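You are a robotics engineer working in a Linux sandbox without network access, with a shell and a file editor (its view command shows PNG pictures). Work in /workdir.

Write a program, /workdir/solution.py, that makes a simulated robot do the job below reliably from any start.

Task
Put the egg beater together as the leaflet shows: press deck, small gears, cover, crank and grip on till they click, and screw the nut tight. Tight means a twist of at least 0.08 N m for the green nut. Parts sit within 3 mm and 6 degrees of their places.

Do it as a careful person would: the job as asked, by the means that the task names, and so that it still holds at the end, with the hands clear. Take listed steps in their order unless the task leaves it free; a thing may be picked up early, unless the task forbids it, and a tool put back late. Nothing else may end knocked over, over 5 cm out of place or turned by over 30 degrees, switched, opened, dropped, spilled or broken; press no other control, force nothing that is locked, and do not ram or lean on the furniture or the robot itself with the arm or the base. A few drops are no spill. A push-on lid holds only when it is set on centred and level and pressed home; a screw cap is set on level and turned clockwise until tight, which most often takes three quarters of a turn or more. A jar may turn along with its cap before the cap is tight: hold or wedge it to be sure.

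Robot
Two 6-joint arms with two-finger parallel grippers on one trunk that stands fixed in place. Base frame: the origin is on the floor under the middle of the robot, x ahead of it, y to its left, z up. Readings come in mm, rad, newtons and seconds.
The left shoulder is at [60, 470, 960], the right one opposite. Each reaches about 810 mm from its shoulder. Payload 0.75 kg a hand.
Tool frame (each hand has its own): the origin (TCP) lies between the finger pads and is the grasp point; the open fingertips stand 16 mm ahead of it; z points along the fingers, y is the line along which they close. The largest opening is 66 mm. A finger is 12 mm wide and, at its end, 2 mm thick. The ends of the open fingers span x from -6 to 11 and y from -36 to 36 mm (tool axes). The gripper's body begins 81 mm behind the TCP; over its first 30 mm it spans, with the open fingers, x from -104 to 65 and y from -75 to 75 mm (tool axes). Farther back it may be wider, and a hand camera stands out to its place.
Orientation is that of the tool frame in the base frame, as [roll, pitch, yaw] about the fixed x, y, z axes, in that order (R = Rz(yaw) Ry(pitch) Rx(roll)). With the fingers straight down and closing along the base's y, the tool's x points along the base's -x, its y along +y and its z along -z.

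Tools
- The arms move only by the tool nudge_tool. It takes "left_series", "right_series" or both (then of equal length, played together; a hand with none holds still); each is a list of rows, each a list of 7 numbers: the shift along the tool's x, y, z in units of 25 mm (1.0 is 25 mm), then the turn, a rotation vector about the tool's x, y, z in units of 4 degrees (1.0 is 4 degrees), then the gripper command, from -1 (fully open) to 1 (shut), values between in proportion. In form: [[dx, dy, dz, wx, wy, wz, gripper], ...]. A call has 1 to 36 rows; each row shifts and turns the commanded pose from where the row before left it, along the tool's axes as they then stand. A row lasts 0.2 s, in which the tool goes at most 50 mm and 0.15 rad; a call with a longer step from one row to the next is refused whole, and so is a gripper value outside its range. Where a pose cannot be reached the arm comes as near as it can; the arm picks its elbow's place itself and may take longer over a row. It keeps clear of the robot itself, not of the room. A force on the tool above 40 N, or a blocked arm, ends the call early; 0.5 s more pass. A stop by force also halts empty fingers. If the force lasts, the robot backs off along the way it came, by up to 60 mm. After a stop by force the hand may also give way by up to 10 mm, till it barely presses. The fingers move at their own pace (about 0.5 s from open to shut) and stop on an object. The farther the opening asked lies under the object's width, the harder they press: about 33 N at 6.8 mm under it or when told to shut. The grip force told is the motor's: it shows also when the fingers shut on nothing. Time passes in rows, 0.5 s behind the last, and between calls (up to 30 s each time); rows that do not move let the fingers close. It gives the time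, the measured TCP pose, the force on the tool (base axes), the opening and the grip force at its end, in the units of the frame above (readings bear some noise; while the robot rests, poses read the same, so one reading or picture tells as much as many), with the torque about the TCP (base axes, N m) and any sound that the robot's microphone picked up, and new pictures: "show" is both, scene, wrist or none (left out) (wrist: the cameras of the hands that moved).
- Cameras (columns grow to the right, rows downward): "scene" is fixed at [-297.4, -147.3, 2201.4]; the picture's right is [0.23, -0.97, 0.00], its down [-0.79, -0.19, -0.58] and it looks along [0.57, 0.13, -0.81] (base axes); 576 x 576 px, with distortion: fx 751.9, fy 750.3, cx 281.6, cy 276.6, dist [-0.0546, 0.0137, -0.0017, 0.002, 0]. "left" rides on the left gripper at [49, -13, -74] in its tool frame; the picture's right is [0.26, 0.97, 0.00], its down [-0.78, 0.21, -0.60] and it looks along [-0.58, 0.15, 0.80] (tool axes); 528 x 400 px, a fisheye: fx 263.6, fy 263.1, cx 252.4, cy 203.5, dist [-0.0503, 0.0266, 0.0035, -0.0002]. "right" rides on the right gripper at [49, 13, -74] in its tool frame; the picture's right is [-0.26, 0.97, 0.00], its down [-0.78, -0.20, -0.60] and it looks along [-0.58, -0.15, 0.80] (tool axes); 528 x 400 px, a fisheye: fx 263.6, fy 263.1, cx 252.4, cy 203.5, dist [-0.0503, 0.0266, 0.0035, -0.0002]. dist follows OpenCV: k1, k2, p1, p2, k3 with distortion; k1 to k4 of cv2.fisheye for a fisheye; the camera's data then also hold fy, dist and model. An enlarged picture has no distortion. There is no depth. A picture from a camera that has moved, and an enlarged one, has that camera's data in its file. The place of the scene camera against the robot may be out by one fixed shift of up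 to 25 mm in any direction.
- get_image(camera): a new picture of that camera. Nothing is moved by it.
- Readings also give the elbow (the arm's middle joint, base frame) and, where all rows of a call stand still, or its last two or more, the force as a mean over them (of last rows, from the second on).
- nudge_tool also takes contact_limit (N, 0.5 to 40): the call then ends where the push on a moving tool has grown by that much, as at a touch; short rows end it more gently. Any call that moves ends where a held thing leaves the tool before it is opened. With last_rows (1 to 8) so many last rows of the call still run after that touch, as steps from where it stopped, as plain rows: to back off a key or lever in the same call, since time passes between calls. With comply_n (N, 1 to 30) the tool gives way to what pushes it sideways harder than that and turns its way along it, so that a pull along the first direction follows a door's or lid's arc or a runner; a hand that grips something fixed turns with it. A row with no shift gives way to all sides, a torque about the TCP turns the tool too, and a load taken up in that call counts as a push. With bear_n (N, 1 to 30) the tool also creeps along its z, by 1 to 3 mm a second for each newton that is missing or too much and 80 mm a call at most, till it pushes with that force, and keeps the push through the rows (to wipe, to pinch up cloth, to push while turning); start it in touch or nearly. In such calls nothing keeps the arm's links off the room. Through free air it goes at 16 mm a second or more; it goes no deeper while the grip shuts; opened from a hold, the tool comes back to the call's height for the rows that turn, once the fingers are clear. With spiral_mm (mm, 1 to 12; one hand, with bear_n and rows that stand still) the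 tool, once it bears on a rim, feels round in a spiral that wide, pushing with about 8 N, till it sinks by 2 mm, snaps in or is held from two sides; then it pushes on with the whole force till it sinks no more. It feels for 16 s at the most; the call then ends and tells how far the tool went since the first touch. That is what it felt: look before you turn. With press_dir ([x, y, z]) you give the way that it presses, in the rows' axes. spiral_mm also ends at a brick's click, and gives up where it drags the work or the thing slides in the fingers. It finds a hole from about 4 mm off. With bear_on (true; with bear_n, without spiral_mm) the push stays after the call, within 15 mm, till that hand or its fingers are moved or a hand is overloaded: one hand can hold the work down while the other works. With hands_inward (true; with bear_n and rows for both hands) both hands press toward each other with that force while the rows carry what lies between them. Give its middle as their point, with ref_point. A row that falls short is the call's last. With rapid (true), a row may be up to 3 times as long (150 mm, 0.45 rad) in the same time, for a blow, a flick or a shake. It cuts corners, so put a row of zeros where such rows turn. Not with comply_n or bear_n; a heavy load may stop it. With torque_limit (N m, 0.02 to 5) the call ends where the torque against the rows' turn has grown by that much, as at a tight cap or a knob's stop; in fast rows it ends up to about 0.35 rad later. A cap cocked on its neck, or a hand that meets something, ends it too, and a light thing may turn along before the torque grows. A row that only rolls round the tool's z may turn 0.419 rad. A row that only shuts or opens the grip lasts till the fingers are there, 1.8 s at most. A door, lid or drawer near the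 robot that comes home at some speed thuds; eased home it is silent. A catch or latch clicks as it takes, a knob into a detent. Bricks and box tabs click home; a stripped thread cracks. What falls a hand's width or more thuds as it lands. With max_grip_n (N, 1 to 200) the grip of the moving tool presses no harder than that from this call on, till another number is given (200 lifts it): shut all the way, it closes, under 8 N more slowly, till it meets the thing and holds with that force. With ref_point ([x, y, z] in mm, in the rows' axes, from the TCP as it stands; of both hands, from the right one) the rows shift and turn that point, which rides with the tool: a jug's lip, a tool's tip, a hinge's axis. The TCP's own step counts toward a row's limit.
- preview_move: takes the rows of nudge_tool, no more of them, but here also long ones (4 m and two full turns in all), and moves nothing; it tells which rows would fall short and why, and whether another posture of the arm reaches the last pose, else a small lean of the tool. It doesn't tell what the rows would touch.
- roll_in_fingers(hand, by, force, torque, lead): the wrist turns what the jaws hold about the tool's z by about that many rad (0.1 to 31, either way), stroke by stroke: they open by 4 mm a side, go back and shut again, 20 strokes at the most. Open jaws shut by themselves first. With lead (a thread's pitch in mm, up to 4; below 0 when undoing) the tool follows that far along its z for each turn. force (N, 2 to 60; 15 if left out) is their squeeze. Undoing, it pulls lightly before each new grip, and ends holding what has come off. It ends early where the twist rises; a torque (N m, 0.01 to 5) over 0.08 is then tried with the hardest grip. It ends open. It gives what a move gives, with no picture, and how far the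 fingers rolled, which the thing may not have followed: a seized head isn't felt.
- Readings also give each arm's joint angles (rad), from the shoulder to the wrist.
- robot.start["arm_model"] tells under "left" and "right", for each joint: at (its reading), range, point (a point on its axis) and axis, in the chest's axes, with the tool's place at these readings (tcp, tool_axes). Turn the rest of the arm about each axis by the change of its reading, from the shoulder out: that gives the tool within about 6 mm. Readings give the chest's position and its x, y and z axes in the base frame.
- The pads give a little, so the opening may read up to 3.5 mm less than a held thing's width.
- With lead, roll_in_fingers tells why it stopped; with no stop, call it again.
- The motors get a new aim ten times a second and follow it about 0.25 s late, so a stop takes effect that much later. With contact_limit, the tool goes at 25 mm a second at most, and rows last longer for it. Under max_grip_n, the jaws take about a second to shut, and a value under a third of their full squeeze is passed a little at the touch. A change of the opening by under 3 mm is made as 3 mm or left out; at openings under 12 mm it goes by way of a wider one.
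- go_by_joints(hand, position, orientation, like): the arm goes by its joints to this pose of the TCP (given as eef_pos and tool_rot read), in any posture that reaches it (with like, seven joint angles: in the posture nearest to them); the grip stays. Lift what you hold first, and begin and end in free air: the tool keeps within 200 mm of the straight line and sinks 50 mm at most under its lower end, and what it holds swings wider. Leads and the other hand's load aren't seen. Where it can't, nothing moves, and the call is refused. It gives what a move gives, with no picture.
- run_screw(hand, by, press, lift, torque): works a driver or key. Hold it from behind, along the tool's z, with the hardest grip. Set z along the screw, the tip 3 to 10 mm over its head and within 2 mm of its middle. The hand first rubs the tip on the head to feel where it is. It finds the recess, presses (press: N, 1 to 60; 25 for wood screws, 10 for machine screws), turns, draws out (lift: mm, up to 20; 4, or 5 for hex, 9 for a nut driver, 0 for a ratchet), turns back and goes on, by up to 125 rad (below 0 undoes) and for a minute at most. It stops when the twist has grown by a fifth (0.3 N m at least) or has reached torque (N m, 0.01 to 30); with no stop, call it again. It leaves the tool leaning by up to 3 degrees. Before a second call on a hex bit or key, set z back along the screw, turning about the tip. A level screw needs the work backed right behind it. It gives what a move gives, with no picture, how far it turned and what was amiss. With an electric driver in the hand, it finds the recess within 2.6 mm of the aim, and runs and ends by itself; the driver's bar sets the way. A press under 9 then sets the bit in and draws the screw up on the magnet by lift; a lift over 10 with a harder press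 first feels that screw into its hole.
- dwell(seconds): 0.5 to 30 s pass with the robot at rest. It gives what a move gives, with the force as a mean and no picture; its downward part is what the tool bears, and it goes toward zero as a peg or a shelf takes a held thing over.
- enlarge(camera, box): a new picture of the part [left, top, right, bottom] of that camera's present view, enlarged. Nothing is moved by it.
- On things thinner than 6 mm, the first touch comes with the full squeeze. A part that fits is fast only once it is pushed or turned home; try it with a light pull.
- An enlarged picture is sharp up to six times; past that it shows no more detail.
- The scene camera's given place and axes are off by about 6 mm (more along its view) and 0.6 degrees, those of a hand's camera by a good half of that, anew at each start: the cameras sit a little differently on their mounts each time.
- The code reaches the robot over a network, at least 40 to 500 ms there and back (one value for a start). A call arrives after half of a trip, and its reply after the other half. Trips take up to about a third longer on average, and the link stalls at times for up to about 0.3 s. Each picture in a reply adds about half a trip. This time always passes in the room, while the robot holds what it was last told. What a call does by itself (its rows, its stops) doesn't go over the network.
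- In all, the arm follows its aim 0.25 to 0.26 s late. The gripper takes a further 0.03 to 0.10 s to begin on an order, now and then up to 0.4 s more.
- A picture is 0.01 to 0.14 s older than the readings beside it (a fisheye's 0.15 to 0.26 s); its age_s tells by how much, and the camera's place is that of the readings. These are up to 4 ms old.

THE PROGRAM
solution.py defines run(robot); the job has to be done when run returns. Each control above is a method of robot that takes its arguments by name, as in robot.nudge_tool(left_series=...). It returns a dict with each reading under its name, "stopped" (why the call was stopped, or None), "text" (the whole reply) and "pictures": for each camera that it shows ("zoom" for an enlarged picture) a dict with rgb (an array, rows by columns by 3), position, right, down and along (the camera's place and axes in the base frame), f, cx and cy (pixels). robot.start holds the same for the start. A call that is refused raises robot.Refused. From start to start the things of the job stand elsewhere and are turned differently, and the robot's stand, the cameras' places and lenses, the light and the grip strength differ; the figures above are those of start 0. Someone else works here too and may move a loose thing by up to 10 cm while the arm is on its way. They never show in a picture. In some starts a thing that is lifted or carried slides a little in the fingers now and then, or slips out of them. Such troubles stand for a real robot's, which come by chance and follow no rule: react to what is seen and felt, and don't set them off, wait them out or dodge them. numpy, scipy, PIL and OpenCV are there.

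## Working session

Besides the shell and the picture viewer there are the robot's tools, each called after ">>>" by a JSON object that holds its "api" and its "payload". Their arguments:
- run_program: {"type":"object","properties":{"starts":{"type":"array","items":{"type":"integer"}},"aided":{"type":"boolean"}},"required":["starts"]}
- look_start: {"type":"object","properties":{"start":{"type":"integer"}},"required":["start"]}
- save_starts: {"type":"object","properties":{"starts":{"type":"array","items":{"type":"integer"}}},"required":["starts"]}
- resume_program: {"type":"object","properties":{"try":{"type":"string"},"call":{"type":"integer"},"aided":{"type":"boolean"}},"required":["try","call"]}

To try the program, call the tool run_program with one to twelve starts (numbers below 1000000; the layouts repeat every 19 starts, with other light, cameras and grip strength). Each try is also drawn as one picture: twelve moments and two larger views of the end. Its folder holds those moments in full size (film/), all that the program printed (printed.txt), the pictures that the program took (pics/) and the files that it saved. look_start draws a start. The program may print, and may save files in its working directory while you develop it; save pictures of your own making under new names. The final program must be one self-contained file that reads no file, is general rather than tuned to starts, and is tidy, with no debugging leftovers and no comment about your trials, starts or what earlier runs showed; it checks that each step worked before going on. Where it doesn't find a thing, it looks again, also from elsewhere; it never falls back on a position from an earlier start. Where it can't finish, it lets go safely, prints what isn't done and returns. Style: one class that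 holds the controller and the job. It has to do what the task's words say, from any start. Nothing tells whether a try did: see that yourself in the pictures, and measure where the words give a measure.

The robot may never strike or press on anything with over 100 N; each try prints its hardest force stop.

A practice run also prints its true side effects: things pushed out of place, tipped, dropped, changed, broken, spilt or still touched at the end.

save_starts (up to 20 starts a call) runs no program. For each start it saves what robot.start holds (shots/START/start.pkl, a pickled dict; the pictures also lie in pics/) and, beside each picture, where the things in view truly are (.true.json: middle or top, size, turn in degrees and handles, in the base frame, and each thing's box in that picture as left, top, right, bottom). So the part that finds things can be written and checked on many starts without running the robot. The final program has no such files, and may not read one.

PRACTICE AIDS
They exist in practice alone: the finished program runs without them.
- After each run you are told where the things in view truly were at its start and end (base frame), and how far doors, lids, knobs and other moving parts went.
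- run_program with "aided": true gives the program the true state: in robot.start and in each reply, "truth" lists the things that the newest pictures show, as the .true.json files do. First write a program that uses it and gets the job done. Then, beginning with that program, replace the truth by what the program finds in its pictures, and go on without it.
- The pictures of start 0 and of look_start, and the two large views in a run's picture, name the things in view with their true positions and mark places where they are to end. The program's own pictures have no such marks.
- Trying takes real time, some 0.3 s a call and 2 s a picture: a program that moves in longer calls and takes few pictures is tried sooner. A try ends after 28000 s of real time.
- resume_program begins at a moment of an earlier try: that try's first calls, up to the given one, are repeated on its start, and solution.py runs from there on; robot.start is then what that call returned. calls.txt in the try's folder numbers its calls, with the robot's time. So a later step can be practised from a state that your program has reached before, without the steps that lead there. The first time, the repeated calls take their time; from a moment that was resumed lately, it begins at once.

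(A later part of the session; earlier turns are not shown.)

```bash
cd /workdir; cat src/a_head.py src/a_shapes.py
```

```text
"""Assemble the egg beater: whisks, deck, drive gear, small gears, cover, crank, grip and nut.

Lengths are mm and angles rad. The arms calibrate themselves on the worktop's grain; all poses
are then true ones, as the hand cameras see them.
"""
from types import SimpleNamespace as Record

import cv2
import numpy as np
from scipy.spatial import Delaunay, cKDTree
from scipy.spatial.transform import Rotation

HANDS = ("left", "right")
OTHER = {"left": "right", "right": "left"}
MOVING = [0, 1, 3, 4, 5, 6]
TOP = 900.0
UP = np.array([0.0, 0.0, 1.0])
STAR = np.r_[np.eye(3), -np.eye(3)]
DEG = np.pi / 180
SPINS = np.arange(0, 360, 10) * DEG


def turn(vector):
    """The rotation matrix of a rotation vector."""
    return cv2.Rodrigues(np.asarray(vector, float))[0]


def turn_of(matrix):
    """The rotation vector of a rotation matrix."""
    return Rotation.from_matrix(matrix).as_rotvec()


def apart(pose, other):
    """The shift and the turn that lead from the other pose to this one."""
    return np.r_[pose[0] - other[0], turn_of(pose[1] @ other[1].T)]


def unit(v):
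    return v / np.maximum(np.linalg.norm(v, axis=-1, keepdims=True), 1e-12)


def square_up(matrix):
    u, _, vt = np.linalg.svd(matrix)
    return u @ vt


def wrap(angle, period=2 * np.pi):
    return (angle + period / 2) % period - period / 2


def among(thing, things):
    return any(thing is other for other in things)


def heading(angle):
    return np.array([np.cos(angle), np.sin(angle), 0.0])


def bearing(v):
    return np.arctan2(v[1], v[0])


def righting(axis):
    """The least turn that makes an axis point straight up."""
    return turn(unit(np.cross(axis, UP)) * np.arccos(np.clip(axis[2], -1, 1)))


def leaning(lean, azimuth, roll=0.0):
    """Tool axes with the fingers leaning from straight down toward the azimuth."""
    z = np.sin(lean) * heading(azimuth) - np.cos(lean) * UP
    y = heading(azimuth + np.pi / 2)
    return np.c_[np.cross(y, z), y, z] @ turn([0, 0, roll])


def to_pixels(view, local):
    """Pixels of points that are given in a camera's own axes."""
    x, y, z = local[..., 0], local[..., 1], local[..., 2]
    if view.dist is None:
        scale = 1 / np.maximum(z, 1e-3)
    else:
        radius = np.hypot(x, y) + 1e-9
        angle = np.arctan2(radius, z)
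        scale = angle * np.polyval([*view.dist[::-1], 1], angle ** 2) / radius
    return np.stack([x * scale, y * scale], -1) * view.focal + view.centre


def to_rays(view, pixels):
    """Unit rays through pixels, in the camera's own axes."""
    flat = (np.asarray(pixels, float) - view.centre) / view.focal
    if view.dist is None:
        return unit(np.concatenate([flat, np.ones_like(flat[..., :1])], -1))
    radius = np.linalg.norm(flat, axis=-1, keepdims=True) + 1e-9
    angle = radius
    for _ in range(10):
        angle = radius / np.polyval([*view.dist[::-1], 1], angle ** 2)
    return np.concatenate([flat / radius * np.sin(angle), np.cos(angle)], -1)


def project(view, points):
    return to_pixels(view, (np.asarray(points, float) - view.place) @ view.axes)


def on_level(view, pixels, height):
    """Where the rays through pixels meet a level plane."""
    rays = to_rays(view, pixels) @ view.axes.T
    return view.place + rays * ((height - view.place[2]) / rays[..., 2:])


def sample(image, pixels, outside=0):
    pixels = pixels.astype(np.float32)
    return cv2.remap(image, pixels[..., 0], pixels[..., 1], cv2.INTER_LINEAR,
                     borderMode=cv2.BORDER_CONSTANT, borderValue=(outside,) * 4)


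def blur(image, sigma):
    return cv2.GaussianBlur(image, (0, 0), sigma)


def widen(mask, size):
    return cv2.dilate(mask.astype(np.uint8), np.ones((size, size), np.uint8)) > 0


# The part of the worktop that is mapped, one cell to the millimetre.
GRID = np.stack([*np.mgrid[180:720, -620:460], np.full((540, 1080), TOP)], -1).astype(float)

# Spreads of an arm's errors: joint zeros, sag, base shift, camera shift, camera turn, base tilt.
ERROR_SPREAD = np.r_[[4 * DEG] * 6, [0.3 * DEG] * 3, [6.0] * 3, [4.0] * 3, [0.4 * DEG] * 5]

# Poses from which the worktop is surveyed: the TCP, then lean, azimuth and roll in degrees.
SURVEY = {
    "left": [(300, 260, 1120, -5, -10, 0), (330, 210, 1110, 20, -60, -35), (340, 70, 1110, 5, -20, 0),
             (420, 60, 1085, 42, -55, 0), (400, 170, 1090, 35, -25, 25), (330, 150, 1120, 12, -90, -30)],
    "right": [(300, -340, 1110, -5, 0, 0), (360, -400, 1090, 22, 20, 40), (300, -130, 1110, 0, 0, 0),
              (380, -250, 1100, 20, 0, -10), (430, -110, 1070, 42, 50, 0), (420, -260, 1050, 40, 60, 25),
              (350, -90, 1100, 18, 85, 25)],
}
PARK = {"left": np.array([250.0, 330.0, 1170.0]), "right": np.array([270.0, -370.0, 1150.0])}

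# Reading less command of each joint while it turns backward and forward, and how that grows with
# the level distance of the TCP from the joint.
PLAY = np.array([[0.18, 0.2, 0.9, 0.12, 0.2, 0.22], [-0.15, -0.2, -0.08, -0.18, -0.27, -0.2]]) * DEG
SAG = np.array([[0, 4.05, 0, 2.5, 1.8, 0], [0, 0.7, 0, 2.5, 1.8, 0]]) * DEG / 1000
# Turns of the joints that are too small to matter, and the joints' stiffness in N mm a rad.
STILL = np.array([0.015, 0.04, 0.03, 0.08, 0.04, 0.1]) * DEG
STIFFNESS = np.array([60.0, 265.0, 250.0, 25.0, 95.0, 25.0]) * 1000
# How far the wrist may be from the shoulder.
REACH = 596.0

# For each part: how high above its foot it is held and its width there; the height of its foot over
# the worktop when it is home, when it first meets what it goes on, and when it is brought over the
# beater; whether it clicks.
PARTS = {kind: Record(**dict(zip(("height", "width", "seat", "gate", "entry", "clicks"), row))) for kind, *row in (
    ("jar", 0, 0, 0, 0, 0, False),
    ("whisk", 82, 6, 9, 24, 102, False),
    ("deck", 33, 10, 84, 109, 124, True),
    ("drive", 19, 20, 97.6, 155.5, 165, False),
    ("gear", 10, 14, 98, 117, 130, True),
    ("cover", 26, 32, 97.6, 134, 162, True),
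    ("crank", 2.5, 28, 132, 155.5, 165, True),
    ("grip", 8, 18, 140, 159, 168, True),
    ("nut", 2.5, 26, 144, 155.5, 166, False))}
# The pushes, in newtons, with which a part is eased on and with which it is made to click.
EASY, FIRM = 3.0, 31.0


class Trouble(Exception):
    """A step cannot be finished."""



def circle(x, y, radius, z):
    """The corners of a level circle; the radius may be a function of the angle."""
    angles = np.linspace(0, 2 * np.pi, 193)
    radii = radius(angles) if callable(radius) else radius
    return np.c_[x + radii * np.cos(angles), y + radii * np.sin(angles), z + 0 * angles]


def teeth(count):
    """The edges of a gear's teeth."""
    pitch = 0.625 * count
    tooth = np.array([[pitch - 1.55, -1.15, 8], [pitch + 1.25, -0.42, 8], [pitch + 1.25, 0.42, 8],
                      [pitch - 1.55, 1.15, 8]])
    edges = [tooth, (tooth - 8 * UP)[1:3], [tooth[1], tooth[1] - 8 * UP], [tooth[2], tooth[2] - 8 * UP]]
    return [edge @ turn([0, 0, 2 * np.pi * k / count]) for k in range(count) for edge in edges]


def shape(lathes, edges=(), blocks=(), bulk=(), period=0.0):
    """A part's form, with its origin in the middle of its foot.

    lathes: (x, [(radius, z), ...]), turned solids that show edges and hide things.
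    edges: further edges, each as a chain of corners.
    blocks: (x, radius, low z, high z), further cylinders that hide things.
    bulk: further such cylinders, which are only in the hands' way.
    period: the turn after which the part looks the same; 0 if it is round.
    """
    edges, blocks, cones = list(edges), list(blocks), []
    for x, profile in lathes:
        edges += [circle(x, 0, radius, z) for radius, z in profile]
        for (r0, z0), (r1, z1) in zip(profile, profile[1:]):
            if z1 > z0:
                cones.append((x, r0, z0, r1, z1))
                blocks.append((x, min(r0, r1), z0, z1))
    points, tangents = map(np.concatenate, zip(*[along(edge) for edge in edges]))
    return Record(points=points, tangents=tangents, cones=cones, blocks=blocks,
                  bulk=blocks + list(bulk), period=period)


def along(corners, gap=0.5):
    """Evenly spaced points on a chain of corners, and its direction there."""
    corners = np.asarray(corners, float)
    steps = np.diff(corners, axis=0)
    ends = np.cumsum(np.linalg.norm(steps, axis=1))
    count = max(1, round(ends[-1] / gap))
    at = (np.arange(count) + 0.5) * ends[-1] / count
    piece = np.searchsorted(ends, at)
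    tangents = unit(steps[piece])
    return corners[piece + 1] - tangents * (ends[piece] - at)[:, None], tangents


def flutes(angles):
    return 12.75 + 0.45 * np.cos(12 * angles)


SIDES = (-30.0, 30.0)
SHAPES = {
    "jar": shape([(x, [(7.5, 4.3), (7.5, 7.3), (2, 7.3), (2, 21), (1.3, 23)]) for x in SIDES],
                 [circle(0, 0, radius, z) for radius, z in ((64, 0), (64, 4), (64, 92), (61, 92))],
                 bulk=[(0, 64, 0, 92)], period=np.pi),
    "rack": shape([], [[(-60, -26, 14), (60, -26, 14), (60, 26, 14), (-60, 26, 14), (-60, -26, 14)]],
                  bulk=[(x, 29, 0, 14) for x in (-42, -14, 14, 42)] + [(x, 3, 0, 30) for x in (-38, 38)],
                  period=np.pi),
    "whisk": shape([(0, [(6.5, 0), (6.5, 16), (3, 20.3), (3, 104.3), (1.1, 108)])],
                   bulk=[(0, 25, 12, 62), (0, 12, 62, 75)]),
    "deck": shape([(0, [(60, 0), (60, 8), (66, 8), (66, 13)]),
                   (0, [(5, 13), (5, 58.3), (4, 59.5), (3, 59.5), (3, 69.8), (1.7, 71.4)])],
                  [circle(x, 0, 3.65, 13) for x in SIDES] + [circle(0, 0, 43.4, 19.4), circle(0, 0, 46.4, 18)],
                  bulk=[(0, 46.4, 13, 19.4)], period=np.pi),
    "drive": shape([(0, [(10, 8), (10, 33.5), (9.3, 34.2), (8, 34.2), (8, 45.2), (7.2, 46)])],
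                   [circle(0, 0, 5.3, 46), *teeth(32)], [(0, 19.5, 0, 8)], [(0, 21, 0, 8)], np.pi / 16),
    "gear": shape([(0, [(7, 8), (7, 18)])], [circle(0, 0, 3.15, 18), *teeth(16)],
                  [(0, 9.5, 0, 8)], [(0, 11, 0, 8)], np.pi / 8),
    "cover": shape([(0, [(51, 0), (51, 23), (50, 24), (16, 24), (16, 32), (15, 33)])],
                   [circle(0, 0, 10.6, 33)]),
    "crank": shape([(0, [(14.1, 0), (14.1, 12)]), (50, [(3, 8), (3, 25.3), (2, 26.7)])],
                   [circle(0, 0, 8.2, 12)] + [[(14, y, z), (58, y, z)] for y in (-7, 7) for z in (0.5, 7.7)],
                   [(x, 6.9, 0, 7.6) for x in range(13, 55, 5)], [(53, 9.5, 0, 8)], 2 * np.pi),
    "grip": shape([(0, [(9.15, 0), (9.15, 20.5), (10.55, 24.5), (9.3, 28.5)])], bulk=[(0, 10.6, 21, 29)]),
    "nut": shape([], [circle(0, 0, flutes, 0.8), circle(0, 0, flutes, 13), circle(0, 0, 10, 16)]
                 + [[13.2 * heading(k * np.pi / 6) + z * UP for z in (1, 13)] for k in range(12)],
                 [(0, 12.2, 0, 13), (0, 10, 13, 16)], [(0, 13.2, 0, 14)], np.pi / 6),
}


def part(kind, place, axes=np.eye(3)):
    return Record(kind=kind, place=np.array(place, float), axes=np.array(axes, float), covered=False)


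def is_lying(thing):
    return thing.axes[2, 2] < 0.7


def outline(thing, eye, stride):
    """Points along a part's edges as seen from the eye, and their tangents."""
    model = SHAPES[thing.kind]
    eye = (eye - thing.place) @ thing.axes
    pieces = [(model.points, model.tangents)]
    for x, r0, z0, r1, z1 in model.cones:
        toward = eye - [x, 0, z0]
        cosine = (r0 + (r1 - r0) / (z1 - z0) * toward[2]) / np.hypot(*toward[:2])
        for side in (-1, 1) * (abs(cosine) < 0.9).item():
            out = heading(bearing(toward) + side * np.arccos(cosine))
            pieces.append(along([[x, 0, z0] + r0 * out, [x, 0, z1] + r1 * out]))
    points, tangents = (np.concatenate(piece)[::stride] for piece in zip(*pieces))
    return thing.place + points @ thing.axes.T, tangents @ thing.axes.T


def hidden_by(thing, points, eye):
    """Which points a part hides from the eye."""
    start = (points - thing.place) @ thing.axes
    ray = (eye - points) @ thing.axes + 1e-9
    hidden = np.zeros(len(points), bool)
    for x, radius, low, high in SHAPES[thing.kind].blocks:
        ends = (np.array([[low + 0.03], [high - 0.03]]) - start[:, 2]) / ray[:, 2]
        first, last = np.maximum(ends.min(0), 0), np.minimum(ends.max(0), 1)
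        flat = start[:, :2] - [x, 0]
        nearest = np.clip(-(flat * ray[:, :2]).sum(1) / (ray[:, :2] ** 2).sum(1), first, last)
        hidden |= (first < last) & (np.linalg.norm(flat + nearest[:, None] * ray[:, :2], axis=1)
                                    < radius - 0.05)
    return hidden


def distance_to(thing, points):
    """How far points are from a part; below 0 inside it."""
    local = (points - thing.place) @ thing.axes
    gaps = []
    for x, radius, low, high in SHAPES[thing.kind].bulk:
        aside = np.hypot(local[:, 0] - x, local[:, 1]) - radius
        if thing.kind == "jar":
            aside = np.maximum(aside, -3 - aside)
        over = np.maximum(low - local[:, 2], local[:, 2] - high)
        gaps.append(np.where(np.minimum(aside, over) > 0, np.hypot(aside, over), np.maximum(aside, over)))
    return np.min(gaps, axis=0)


# The fingertip's lower corner, and one finger as half-spaces a x + b y + c z <= d with y from its
# inner face outward, both in the tool's axes.
TIP = np.array([8.5, 0.0, 15.5])
FINGER = np.array([[0, -1, 0, 0.5], [0, 0, 1, 17], [0, 0, -1, 52], [0, 1, 0.45, 10.7],
                   [1, 0, 0.28, 14], [-1, 0, 0.36, 10.5]])


def box(*sides, gap=12):
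    """Points that fill a box."""
    return np.stack(np.meshgrid(*[np.linspace(low, high, 2 + int((high - low) / gap))
                                  for low, high in sides]), -1).reshape(-1, 3)


FINGER_POINTS = np.concatenate([
    box((-3.5 - 0.36 * back, 8.5 + 0.3 * back), (0, min(2.3 + 0.43 * back, 27)), (15.5 - back,) * 2,
        gap=4 + back / 8) for back in (0, 3, 6, 10, 14, 19, 24, 30, 37, 45, 53, 62, 75)])
BODY_POINTS = np.concatenate([box((40, 64), (-24, 24), (-90, -69)), box((-112, -55), (-24, 24), (-134, -95), gap=20),
                              box((-30, 28), (-72, 72), (-110, -70), gap=20),
                              box((-30, 30), (-30, 30), (-230, -130), gap=31)])


def hand_points(opening):
    """Points that stand for a hand, in the tool's axes."""
    finger = FINGER_POINTS + [0, opening / 2, 0]
    return np.concatenate([finger, finger * [1, -1, 1], BODY_POINTS])


def part_points(thing):
    """Points that stand for a part."""
    rims = [circle(x, 0, radius, z)[::8] for x, radius, *levels in SHAPES[thing.kind].bulk for z in levels]
    return thing.place + np.concatenate(rims) @ thing.axes.T


def hidden_by_fingers(hand, points, eye):
    """Which points the fingers of a hand, given as (TCP, axes, opening), hide from the eye."""
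    tcp, axes, opening = hand
    hidden = np.zeros(len(points), bool)
    for side in (-1, 1):
        mirror = np.array([1, side, 1])
        start = (points - tcp) @ axes * mirror - [0, opening / 2, 0]
        ray = (eye - points) @ axes * mirror
        room, rate = FINGER[:, 3] - start @ FINGER[:, :3].T, ray @ FINGER[:, :3].T + 1e-12
        first = np.where(rate < 0, room / rate, 0).max(1)
        last = np.where(rate > 0, room / rate, 1).min(1)
        hidden |= np.maximum(first, 0) < np.minimum(last, 1)
    return hidden


def contrast(view, sigma):
    """The picture's colour gradients, by columns and by rows."""
    cache = vars(view).setdefault("gradients", {})
    if sigma not in cache:
        smooth = blur(np.sqrt(view.rgb.astype(np.float32) + 8), sigma)
        grey = smooth.mean(2, keepdims=True)
        smooth = grey + 1.6 * (smooth - grey)
        cache[sigma] = [cv2.Sobel(smooth, cv2.CV_32F, *order, scale=sigma / 8)
                        for order in ((1, 0), (0, 1))]
    return cache[sigma]


def edge_strength(view, pixels, normals, sigma):
    """How plainly an edge with these normals runs through these pixels, from 0 to 1."""
    by_x, by_y = (sample(image, pixels) for image in contrast(view, sigma))
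    nx, ny = normals[:, None, :1], normals[:, None, 1:]
    across = ((by_x * nx + by_y * ny) ** 2).sum(2)
    along = ((by_y * nx - by_x * ny) ** 2).sum(2)
    strength = np.sqrt(np.maximum(across - 3 * along, 0))
    return strength / (strength + 0.35)


def visible_edges(view, thing, scene):
    """The edge points of a part that the view shows, with their pixels and normals."""
    scale = view.focal[0] / np.linalg.norm(thing.place - view.place)
    points, tangents = outline(thing, view.place, max(1, round(9 / scale)))
    pixels = project(view, points)
    seen = ((pixels > 4) & (pixels < np.array(view.rgb.shape[1::-1]) - 5)).all(1)
    seen &= ((points - view.place) @ view.axes[:, 2] > 10) & (not thing.covered)
    for other in scene:
        seen[seen] = ~hidden_by(other, points[seen], view.place)
    for hand in view.hands:
        seen[seen] = ~hidden_by_fingers(hand, points[seen], view.place)
    ahead = unit(project(view, points + 0.01 * tangents) - pixels)
    return points[seen], pixels[seen], (ahead[:, ::-1] * [1, -1])[seen]


def pixel_slopes(view, points):
    """How the pixels of points move with the points."""
    pixels = project(view, points)
    return np.stack([project(view, points + 0.01 * axis) - pixels for axis in np.eye(3)], -1) / 0.01


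def displace(thing, shift, spin, pivot):
    rotation = turn(spin)
    thing.place = pivot + rotation @ (thing.place - pivot) + shift
    thing.axes = rotation @ thing.axes


def search(views, things, scene, reach, spins=(UP * 0,)):
    """Shift parts together, within the reach along x, y and z, and turn them to where most edges show."""
    step = max(0.4, max(reach) / 10)
    shifts = np.stack(np.meshgrid(*[np.arange(-int(r / step), int(r / step) + 1) * step
                                    for r in reach]), -1).reshape(-1, 3)
    scores = np.zeros((len(spins), len(shifts)))
    pivot = things[0].place
    for score, spin in zip(scores, spins):
        for thing in things:
            displace(thing, 0, spin, pivot)
        for view in views:
            for thing in things:
                points, pixels, normals = visible_edges(view, thing, scene)
                if len(points):
                    few = slice(None, None, 1 + len(points) // 200)
                    moved = pixels[few, None] + shifts @ pixel_slopes(view, points[few]).transpose(0, 2, 1)
                    scale = view.focal[0] / np.linalg.norm(thing.place - view.place)
                    sigma = int(np.clip(0.45 * step * scale + 0.5, 1, 4))
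                    score += (edge_strength(view, moved, normals[few], sigma) - 0.15).sum(0) * few.step
        for thing in things:
            displace(thing, 0, -spin, pivot)
    scores *= 1 - 0.06 * (shifts ** 2).sum(1) / max(reach) ** 2
    spin, shift = np.unravel_index(scores.argmax(), scores.shape)
    for thing in things:
        displace(thing, shifts[shift], spins[spin], pivot)
    return shifts[shift]


def register(view, things, scene, reach):
    """Shift a view sideways and up or down to where it shows most edges of these parts."""
    shift = search([view], things, scene, reach)
    for thing in [view, *things]:
        thing.place = thing.place - shift


def yaws(span, step):
    """Turns about the vertical, spread over the span."""
    count = max(1, round(span / step))
    return (np.arange(count) - count // 2)[:, None] * span / count * UP


def fit(views, groups, scene, widths=np.geomspace(1.2, 0.11, 13), slack=8.0):
    """Move groups of parts, and all views but the first a little, until the edges lie on those seen.

    A group is (parts, pivot, spreads of the shift and the turn in base axes). For each group and
    view, the number of edge points found and the number sought are returned.
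    """
    loose = slack * np.array([0.25] * 3 + [0.05 * DEG] * 3)
    spreads = np.concatenate([group[2] for group in groups] + [0 * loose] + [loose] * (len(views) - 1))
    total = np.zeros(len(spreads))
    found = np.zeros((len(groups), len(views), 2))
    for width in widths:
        normal, pull = np.eye(len(total)), -total
        found[:] = 0
        for v, view in enumerate(views):
            for g, (things, pivot, _) in enumerate(groups):
                for thing in things:
                    points, pixels, normals = visible_edges(view, thing, scene)
                    if not len(points):
                        continue
                    slopes = np.einsum("na,nai->ni", normals, pixel_slopes(view, points))
                    scale = np.linalg.norm(slopes, axis=1).mean()
                    offsets, weights = nearest_edges(view, pixels, normals, max(width * scale, 1.0))
                    found[g, v] += (weights > 0.2).sum(), len(points)
                    rows = np.zeros((len(points), len(total)))
                    rows[:, 6 * g:6 * g + 6] = np.c_[slopes, np.cross(points - pivot, slopes)]
                    at = 6 * (len(groups) + v)
                    rows[:, at:at + 6] = -np.c_[slopes, np.cross(points - view.place, slopes)]
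                    rows *= spreads
                    weights = weights / max(width * scale, 1.5) ** 2
                    normal += (rows * weights[:, None]).T @ rows
                    pull = pull + rows.T @ (weights * offsets)
        step = np.linalg.solve(normal, pull) * (1.4 if width > 0.2 else 1)
        total = total + step
        step = (step * spreads).reshape(-1, 6)
        for (things, pivot, _), change in zip(groups, step):
            for thing in things:
                displace(thing, change[:3], change[3:], pivot)
        for view, change in zip(views, step[len(groups):]):
            displace(view, change[:3], change[3:], view.place)
    return found


def nearest_edges(view, pixels, normals, width):
    """For each edge point, the offset in pixels to the edge that it most likely is, and its weight."""
    offsets = np.arange(-int(2.5 * width) - 2, int(2.5 * width) + 3, dtype=float)
    tangents = normals[:, ::-1] * [-1, 1]
    strength = np.mean([edge_strength(view, (pixels + shift * tangents)[:, None]
                                      + offsets[:, None] * normals[:, None], normals, 1)
                        for shift in (-2.0, 0.0, 2.0)], 0)
    before, middle, after = strength[:, :-2], strength[:, 1:-1], strength[:, 2:]
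    peaks = (middle > before) & (middle >= after)
    fine = offsets[1:-1] + peaks * (after - before) / (2 * np.maximum(2 * middle - before - after, 1e-6))
    merit = peaks * middle * np.exp(-0.5 * (fine / width) ** 2)
    best = np.arange(len(pixels)), merit.argmax(1)
    return fine[best], merit[best]
```

```bash
cd /workdir; cat src/b_arm.py src/b_plan.py
```

```text
class EggBeater:
    """The controller of both arms and the job that they do."""

    def __init__(self, robot):
        self.robot = robot
        self.reading = robot.start
        self.sounds = []
        self.things = []
        self.built = []
        self.arms = {hand: self.make_arm(hand) for hand in HANDS}
        self.take(robot.start)

    # ---- Kinematics ----

    def make_arm(self, hand):
        model = self.reading["arm_model"][hand]
        chest = np.array(self.reading["chest position"])
        points = np.array(model["point"])[MOVING] + chest
        place, axes = self.read_pose(hand)
        picture = self.reading["pictures"][hand]
        view = square_up(np.c_[picture["right"], picture["down"], picture["along"]])
        return Record(zero=np.array(model["at"])[MOVING], limits=np.array(model["range"])[MOVING],
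                      points=points, axes=unit(np.array(model["axis"])[MOVING]),
                      tcp=np.array(model["tcp"]) + chest,
                      tool=square_up(np.array(model["tool_axes"]).T), shoulder=points[1],
                      errors=np.zeros(len(ERROR_SPREAD)), play=PLAY.copy(), command=None,
                      joints=None, grip=-1.0, load=None, hold=None,
                      mount=((picture["position"] - place) @ axes, axes.T @ view))

    def forward(self, hand, joints):
        """The TCP, the tool axes and the Jacobian of the ideal arm."""
        arm = self.arms[hand]
        rotation, shift = np.eye(3), np.zeros(3)
        points, axes = np.empty((6, 3)), np.empty((6, 3))
        for i in range(6):
            points[i], axes[i] = rotation @ arm.points[i] + shift, rotation @ arm.axes[i]
            step = turn(arm.axes[i] * (joints[i] - arm.zero[i]))
            shift = shift + rotation @ (arm.points[i] - step @ arm.points[i])
            rotation = rotation @ step
        tcp = rotation @ arm.tcp + shift
        return tcp, rotation @ arm.tool, np.r_[np.cross(axes, tcp - points).T, axes.T]

    def true_forward(self, hand, joints, errors=None):
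        """As forward, but for the real arm at these joint readings."""
        errors = self.arms[hand].errors if errors is None else errors
        bent = joints + errors[:6]
        bent[[1, 2, 4]] -= errors[6:9] * self.forward(hand, joints)[2][2, [1, 2, 4]] / 300
        tcp, axes, jacobian = self.forward(hand, bent)
        shoulder, tilt = self.arms[hand].shoulder, turn([*errors[18:20], 0])
        return shoulder + errors[9:12] + tilt @ (tcp - shoulder), tilt @ axes, jacobian

    def inverse(self, hand, place, axes, joints, model=None):
        """The joint readings, near the given ones, for a pose; None if it is out of reach."""
        limits = self.arms[hand].limits
        for _ in range(40):
            *pose, jacobian = (model or self.true_forward)(hand, joints)
            miss = apart((place, axes), pose)
            if np.abs(miss * [1, 1, 1, 200, 200, 200]).max() < 0.01:
                inside = (joints > limits[:, 0] + 0.04) & (joints < limits[:, 1] - 0.04)
                return joints if inside.all() else None
            step = np.linalg.lstsq(jacobian, miss, rcond=None)[0]
            joints = joints + step * min(1, 0.3 / np.abs(step).max())
        return None

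    def posture(self, hand, place, axes):
        """The joint readings, roughly, for a pose; None if it is out of reach or awkward."""
        arm = self.arms[hand]
        upper, fore = arm.points[2] - arm.shoulder, arm.points[4] - arm.points[2]
        wrist = place - np.linalg.norm(arm.tcp - arm.points[4]) * axes[:, 2] - arm.shoulder
        a, b, c = np.linalg.norm([upper, fore, wrist], axis=1)
        if not 200 < c < REACH + 3:
            return None
        ahead = unit((upper + fore) * [1, 1, 0])
        first, second = (np.arctan2(link[2], link @ ahead) for link in (upper, fore))
        rise = np.arcsin(wrist[2] / c) + np.arccos((a * a + c * c - b * b) / (2 * a * c))
        bend = np.arccos((c * c - a * a - b * b) / (2 * a * b))
        sense = arm.axes[0, 2]
        joints = np.r_[arm.zero[:3] + [sense * wrap(bearing(wrist) - bearing(ahead)), first - rise,
                                       bend - first + second], 0, 0, 0]
        straight = self.forward(hand, joints)[1]
        joints[3:] = Rotation.from_matrix(straight.T @ axes).as_euler("ZYZ") * [sense, 1, sense]
        joints = joints - arm.errors[:6]
        inside = (joints > arm.limits[:, 0] + 0.1) & (joints < arm.limits[:, 1] - 0.1)
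        return joints if inside.all() and joints[4] > 13 * DEG else None

    def read_pose(self, hand):
        return (np.array(self.reading[hand + "_eef_pos"]),
                Rotation.from_euler("xyz", self.reading[hand + "_tool_rot"]).as_matrix())

    def joints(self, hand):
        return self.arms[hand].joints

    def pose(self, hand):
        return self.true_forward(hand, self.joints(hand))[:2]

    def azimuth(self, hand, place):
        return bearing(place - self.arms[hand].shoulder)

    def stretch(self, hand, place, axes):
        """How far the wrist is from the shoulder at this pose."""
        return np.linalg.norm(place - 200 * axes[:, 2] - self.arms[hand].shoulder)

    # ---- Motion ----

    def listen(self, reply):
        self.sounds += [line for line in reply["text"].splitlines() if line.startswith("heard")]

    def take(self, reply):
        """Note a reply's sounds and its joint angles, refined by the finer reading of the TCP."""
        self.reading = reply
        weight = np.array([0.01, 0.01, 0.01, 1, 1, 1])
        self.listen(reply)
        for hand, arm in self.arms.items():
            joints = np.array(reply[hand + "_joint angles"])[MOVING]
            *pose, jacobian = self.forward(hand, joints)
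            miss = apart(self.read_pose(hand), pose) * weight
            system = np.r_[jacobian * weight[:, None], np.eye(6)]
            arm.joints = joints + np.linalg.lstsq(system, np.r_[miss, np.zeros(6)], rcond=None)[0]
            if arm.load is not None:
                tcp, tool = self.pose(hand)
                arm.load.place, arm.load.axes = tcp + tool @ arm.hold[0], tool @ arm.hold[1]

    def synchronise(self, hand, command):
        """Give the arm, in free air, an absolute command close by, so that its command is known."""
        place, axes = self.forward(hand, command)[:2]
        self.take(self.robot.go_by_joints(
            hand=hand, position=place.tolist(), like=self.reading[hand + "_joint angles"],
            orientation=Rotation.from_matrix(axes).as_euler("xyz").tolist()))
        self.arms[hand].command = command

    def rows(self, hand, commands):
        """The rows that take the arm's command through these joint angles."""
        arm = self.arms[hand]
        place, axes = self.forward(hand, arm.command)[:2]
        rows = []
        for command in commands:
            goal, goal_axes = self.forward(hand, command)[:2]
            spin = turn_of(axes.T @ goal_axes)
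            count = 1 + int(max(np.linalg.norm(goal - place) / 48, np.linalg.norm(spin) / 0.145))
            for _ in range(count):
                shift = axes.T @ (goal - place) / count
                rows.append([*(shift / 25), *(spin / count / (4 * DEG)), arm.grip])
                axes = axes @ turn(spin / count)
            place, arm.command = goal, command
        return [[float(value) for value in row] for row in rows]

    def send(self, hand, commands, rest=0, **options):
        """Play joint commands; False if the robot stopped them."""
        arm = self.arms[hand]
        rows = self.rows(hand, [*commands] + [commands[-1]] * rest)
        for first in range(0, len(rows), 36):
            self.take(self.robot.nudge_tool(**{hand + "_series": rows[first:first + 36]}, **options))
            if self.reading["stopped"]:
                arm.command = self.joints(hand)
                return False
        return True

    def lags(self, hand, joints):
        """How far each joint rests from its command after turning backward and forward."""
        return self.arms[hand].play - SAG * self.forward(hand, joints)[2][2]

    def lead(self, hand, path):
        """Commands that make the joints follow a path in spite of their play."""
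        arm = self.arms[hand]
        before = self.joints(hand)
        lag = before - arm.command
        commands = []
        for joints in path:
            change = joints - before
            lag = np.where(np.abs(change) > STILL, np.where(change < 0, *self.lags(hand, joints)), lag)
            commands.append(joints - lag)
            before = joints
        return commands

    def learn_play(self, hand, before, goal):
        """Note how each joint lags after a move from these angles toward those."""
        arm = self.arms[hand]
        now = self.joints(hand)
        for i in np.flatnonzero(np.abs(goal - before) > STILL):
            side = int(goal[i] > before[i])
            surprise = np.clip(now[i] - goal[i], -0.5 * DEG, 0.5 * DEG)
            arm.play[side, i] += 0.7 * surprise
            arm.play[1 - side, i] += 0.2 * surprise
        arm.play += 0.05 * (PLAY - arm.play)

    def follow(self, hand, path, rest=0):
        """Take the joints along a path in free air."""
        before = path[-2] if len(path) > 1 else self.joints(hand)
        if not self.send(hand, self.lead(hand, path), rest):
            raise Trouble(f"the {hand} hand was stopped: {self.reading['stopped']}")
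        if np.linalg.norm(self.pose(hand)[0] - self.true_forward(hand, path[-1])[0]) > 35:
            raise Trouble(f"the {hand} hand fell short")
        self.learn_play(hand, before, path[-1])

    def line(self, hand, joints, poses, step):
        """Joint angles from the given ones along straight lines through poses of the true tool."""
        place, axes = self.true_forward(hand, joints)[:2]
        path = []
        for goal, goal_axes in poses:
            spin = turn_of(goal_axes @ axes.T)
            count = 1 + int(max(np.linalg.norm(goal - place), 300 * np.linalg.norm(spin)) / step)
            for share in np.arange(1, count + 1) / count:
                joints = self.inverse(hand, place + (goal - place) * share, turn(spin * share) @ axes, joints)
                if joints is None:
                    raise Trouble(f"the {hand} hand cannot reach {np.round(goal)}")
                path.append(joints)
            place, axes = goal, goal_axes
        return path

    def move(self, hand, *poses, step=12.0, rest=0):
        """Go straight through poses in free air."""
        self.follow(hand, self.line(hand, self.joints(hand), poses, step), rest)

    def swing(self, hand, start, goal):
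        """Joint angles between two postures, at a gentle pace."""
        jacobian = self.forward(hand, (start + goal) / 2)[2]
        change = goal - start
        count = 2 + int(max(np.linalg.norm(jacobian[:3] @ change) / 30, np.abs(change).max() / 0.11))
        shares = np.arange(1, count + 1) / count
        return list(start + np.outer(shares - np.sin(2 * np.pi * shares) / (4 * np.pi), change))

    def miss(self, hand, place, axes, point=np.zeros(3)):
        """How far a point of the tool is from where this pose puts it, and the turn missing."""
        tcp, tool = self.pose(hand)
        return place + axes @ point - tcp - tool @ point, turn_of(axes @ tool.T)

    def settle(self, hand, place, axes, within=0.5, point=np.zeros(3)):
        """Go to a pose close by, and correct until a point of the tool is within so much of its place."""
        for attempt in range(8):
            shift, spin = self.miss(hand, place, axes, point)
            error = max(np.linalg.norm(shift * [1, 1, 0.4]), np.linalg.norm(spin) / (1.5 * DEG))
            if error < within * (1 + 0.1 * attempt):
                break
            self.move(hand, (place, axes))

    def set_grip(self, hand, opening, force=200):
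        """Open the fingers to a width, or shut them with opening 0."""
        arm = self.arms[hand]
        arm.grip = float(np.clip(1 - opening / 33, -1, 1))
        self.send(hand, [arm.command], rest=1, max_grip_n=force)
        return self.opening(hand)

    def opening(self, hand):
        return self.reading[hand + "_grip_width"]

    # ---- Keeping clear ----

    def clearance(self, points, ignore=(), enough=50):
        """The least distance of points from the worktop and the things on it."""
        gap = min(enough, points[:, 2].min() - TOP)
        low, high = points.min(0) - 140, points.max(0) + 140
        carried = [arm.load for arm in self.arms.values()]
        for thing in self.things:
            if ((low < thing.place) & (thing.place < high)).all() and not among(thing, [*ignore, *carried]):
                gap = min(gap, distance_to(thing, points).min())
        if self.things:
            hob = np.maximum(self.area.back - points[:, 0], points[:, 2] - TOP - 48)
            beyond = points[:, 1] + 0.4 * points[:, 0] - self.area.left
            leaflet = np.maximum(0.6 * (points[:, 2] - TOP - np.minimum(1.4 * beyond, 270)), 200 - points[:, 0])
            gap = min(gap, hob.min(), leaflet.min())
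        return gap

    def body(self, hand, pose=None, opening=None, loaded=True):
        """Points that stand for a hand at a pose, and for what it holds."""
        arm = self.arms[hand]
        place, axes = pose or self.pose(hand)
        points = hand_points(self.opening(hand) if opening is None else opening)
        if loaded and arm.load is not None:
            points = np.r_[points, part_points(part(arm.load.kind, *arm.hold))]
        return place + points @ axes.T

    def raised(self, hand, place, axes, height):
        """Poses from this one up to a height, drawn toward the shoulder as the reach demands."""
        reach = max(REACH, self.stretch(hand, place, axes))
        poses = []
        for z in np.linspace(place[2], height, 2 + int(abs(height - place[2]) / 20))[1:]:
            spot = np.r_[place[:2], z]
            wrist = spot - 200 * axes[:, 2] - self.arms[hand].shoulder
            excess = np.hypot(*wrist[:2]) - np.sqrt(reach ** 2 - wrist[2] ** 2)
            poses.append((spot - max(excess, 0) * heading(bearing(wrist)), axes))
        return poses

    def solve(self, hand, place, axes):
        """The joint readings for a pose; None if it is out of reach."""
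        joints = self.posture(hand, place, axes)
        return None if joints is None else self.inverse(hand, place, axes, joints)

    def limb(self, hand, joints):
        """Points that stand for a hand, its load and its forearm."""
        arm = self.arms[hand]
        place, axes = self.true_forward(hand, joints)[:2]
        waist, shoulder = map(turn, ((joints - arm.zero)[:, None] * arm.axes)[:2])
        elbow = arm.shoulder + waist @ shoulder @ (arm.points[2] - arm.shoulder)
        forearm = np.linspace(place - 200 * axes[:, 2], elbow, 8)[:, None] + 35 * STAR
        return np.r_[self.body(hand, (place, axes))[::3], forearm.reshape(-1, 3)]

    def route(self, hand, place, axes):
        """The lowest clear way to a pose, as its room and three paths: up, across and down."""
        here, tool = self.pose(hand)
        goal = self.solve(hand, place, axes)
        if goal is None:
            raise Trouble(f"the {hand} hand cannot reach {np.round(place)}")
        other = cKDTree(self.limb(OTHER[hand], self.joints(OTHER[hand])))
        best = -np.inf, []
        for height in range(int(min(here[2], place[2])), 1230, 25):
            try:
                up, down = ([joints] + (self.line(hand, joints, self.raised(hand, spot, turned, height), 21)
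                                        if height > spot[2] else [])
                            for joints, spot, turned in ((self.joints(hand), here, tool), (goal, place, axes)))
            except Trouble:
                continue
            across = self.swing(hand, up[-1], down[-1])
            room = np.inf
            for joints in [up[-1], *across, *down, *up[1:]]:
                pose = self.true_forward(hand, joints)[:2]
                upright = min(np.linalg.norm((pose[0] - end)[:2]) for end in (here, place)) < 3
                if not upright or among(joints, [up[-1], *across]):
                    room = min(room, self.clearance(self.body(hand, pose)))
                room = min(room, other.query(self.limb(hand, joints))[0].min() - 15)
                if room < best[0]:
                    break
            if room > best[0] + 1:
                best = room, [up[1:], across, down[-2::-1]]
            if room > 22:
                break
        return best

    def travel(self, hand, place, axes, rest=0):
        """Go to a pose, over whatever is in the way."""
        room, paths = self.route(hand, place, axes)
        if room < 20 and not self.is_parked(OTHER[hand]) and self.arms[OTHER[hand]].load is None:
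            self.park(OTHER[hand])
            room, paths = self.route(hand, place, axes)
        if room < 5:
            raise Trouble(f"no clear way for the {hand} hand to {np.round(place)}")
        up, across, down = paths
        self.follow(hand, up + across)
        if self.things:
            self.synchronise(hand, self.arms[hand].command)
        self.follow(hand, down or across[-1:], rest)

    def is_parked(self, hand):
        return np.linalg.norm(self.pose(hand)[0] - PARK[hand]) < 40

    def park(self, hand):
        if not self.is_parked(hand):
            for path in self.route(hand, PARK[hand], leaning(10 * DEG, self.azimuth(hand, PARK[hand])))[1]:
                if path:
                    self.follow(hand, path)
```

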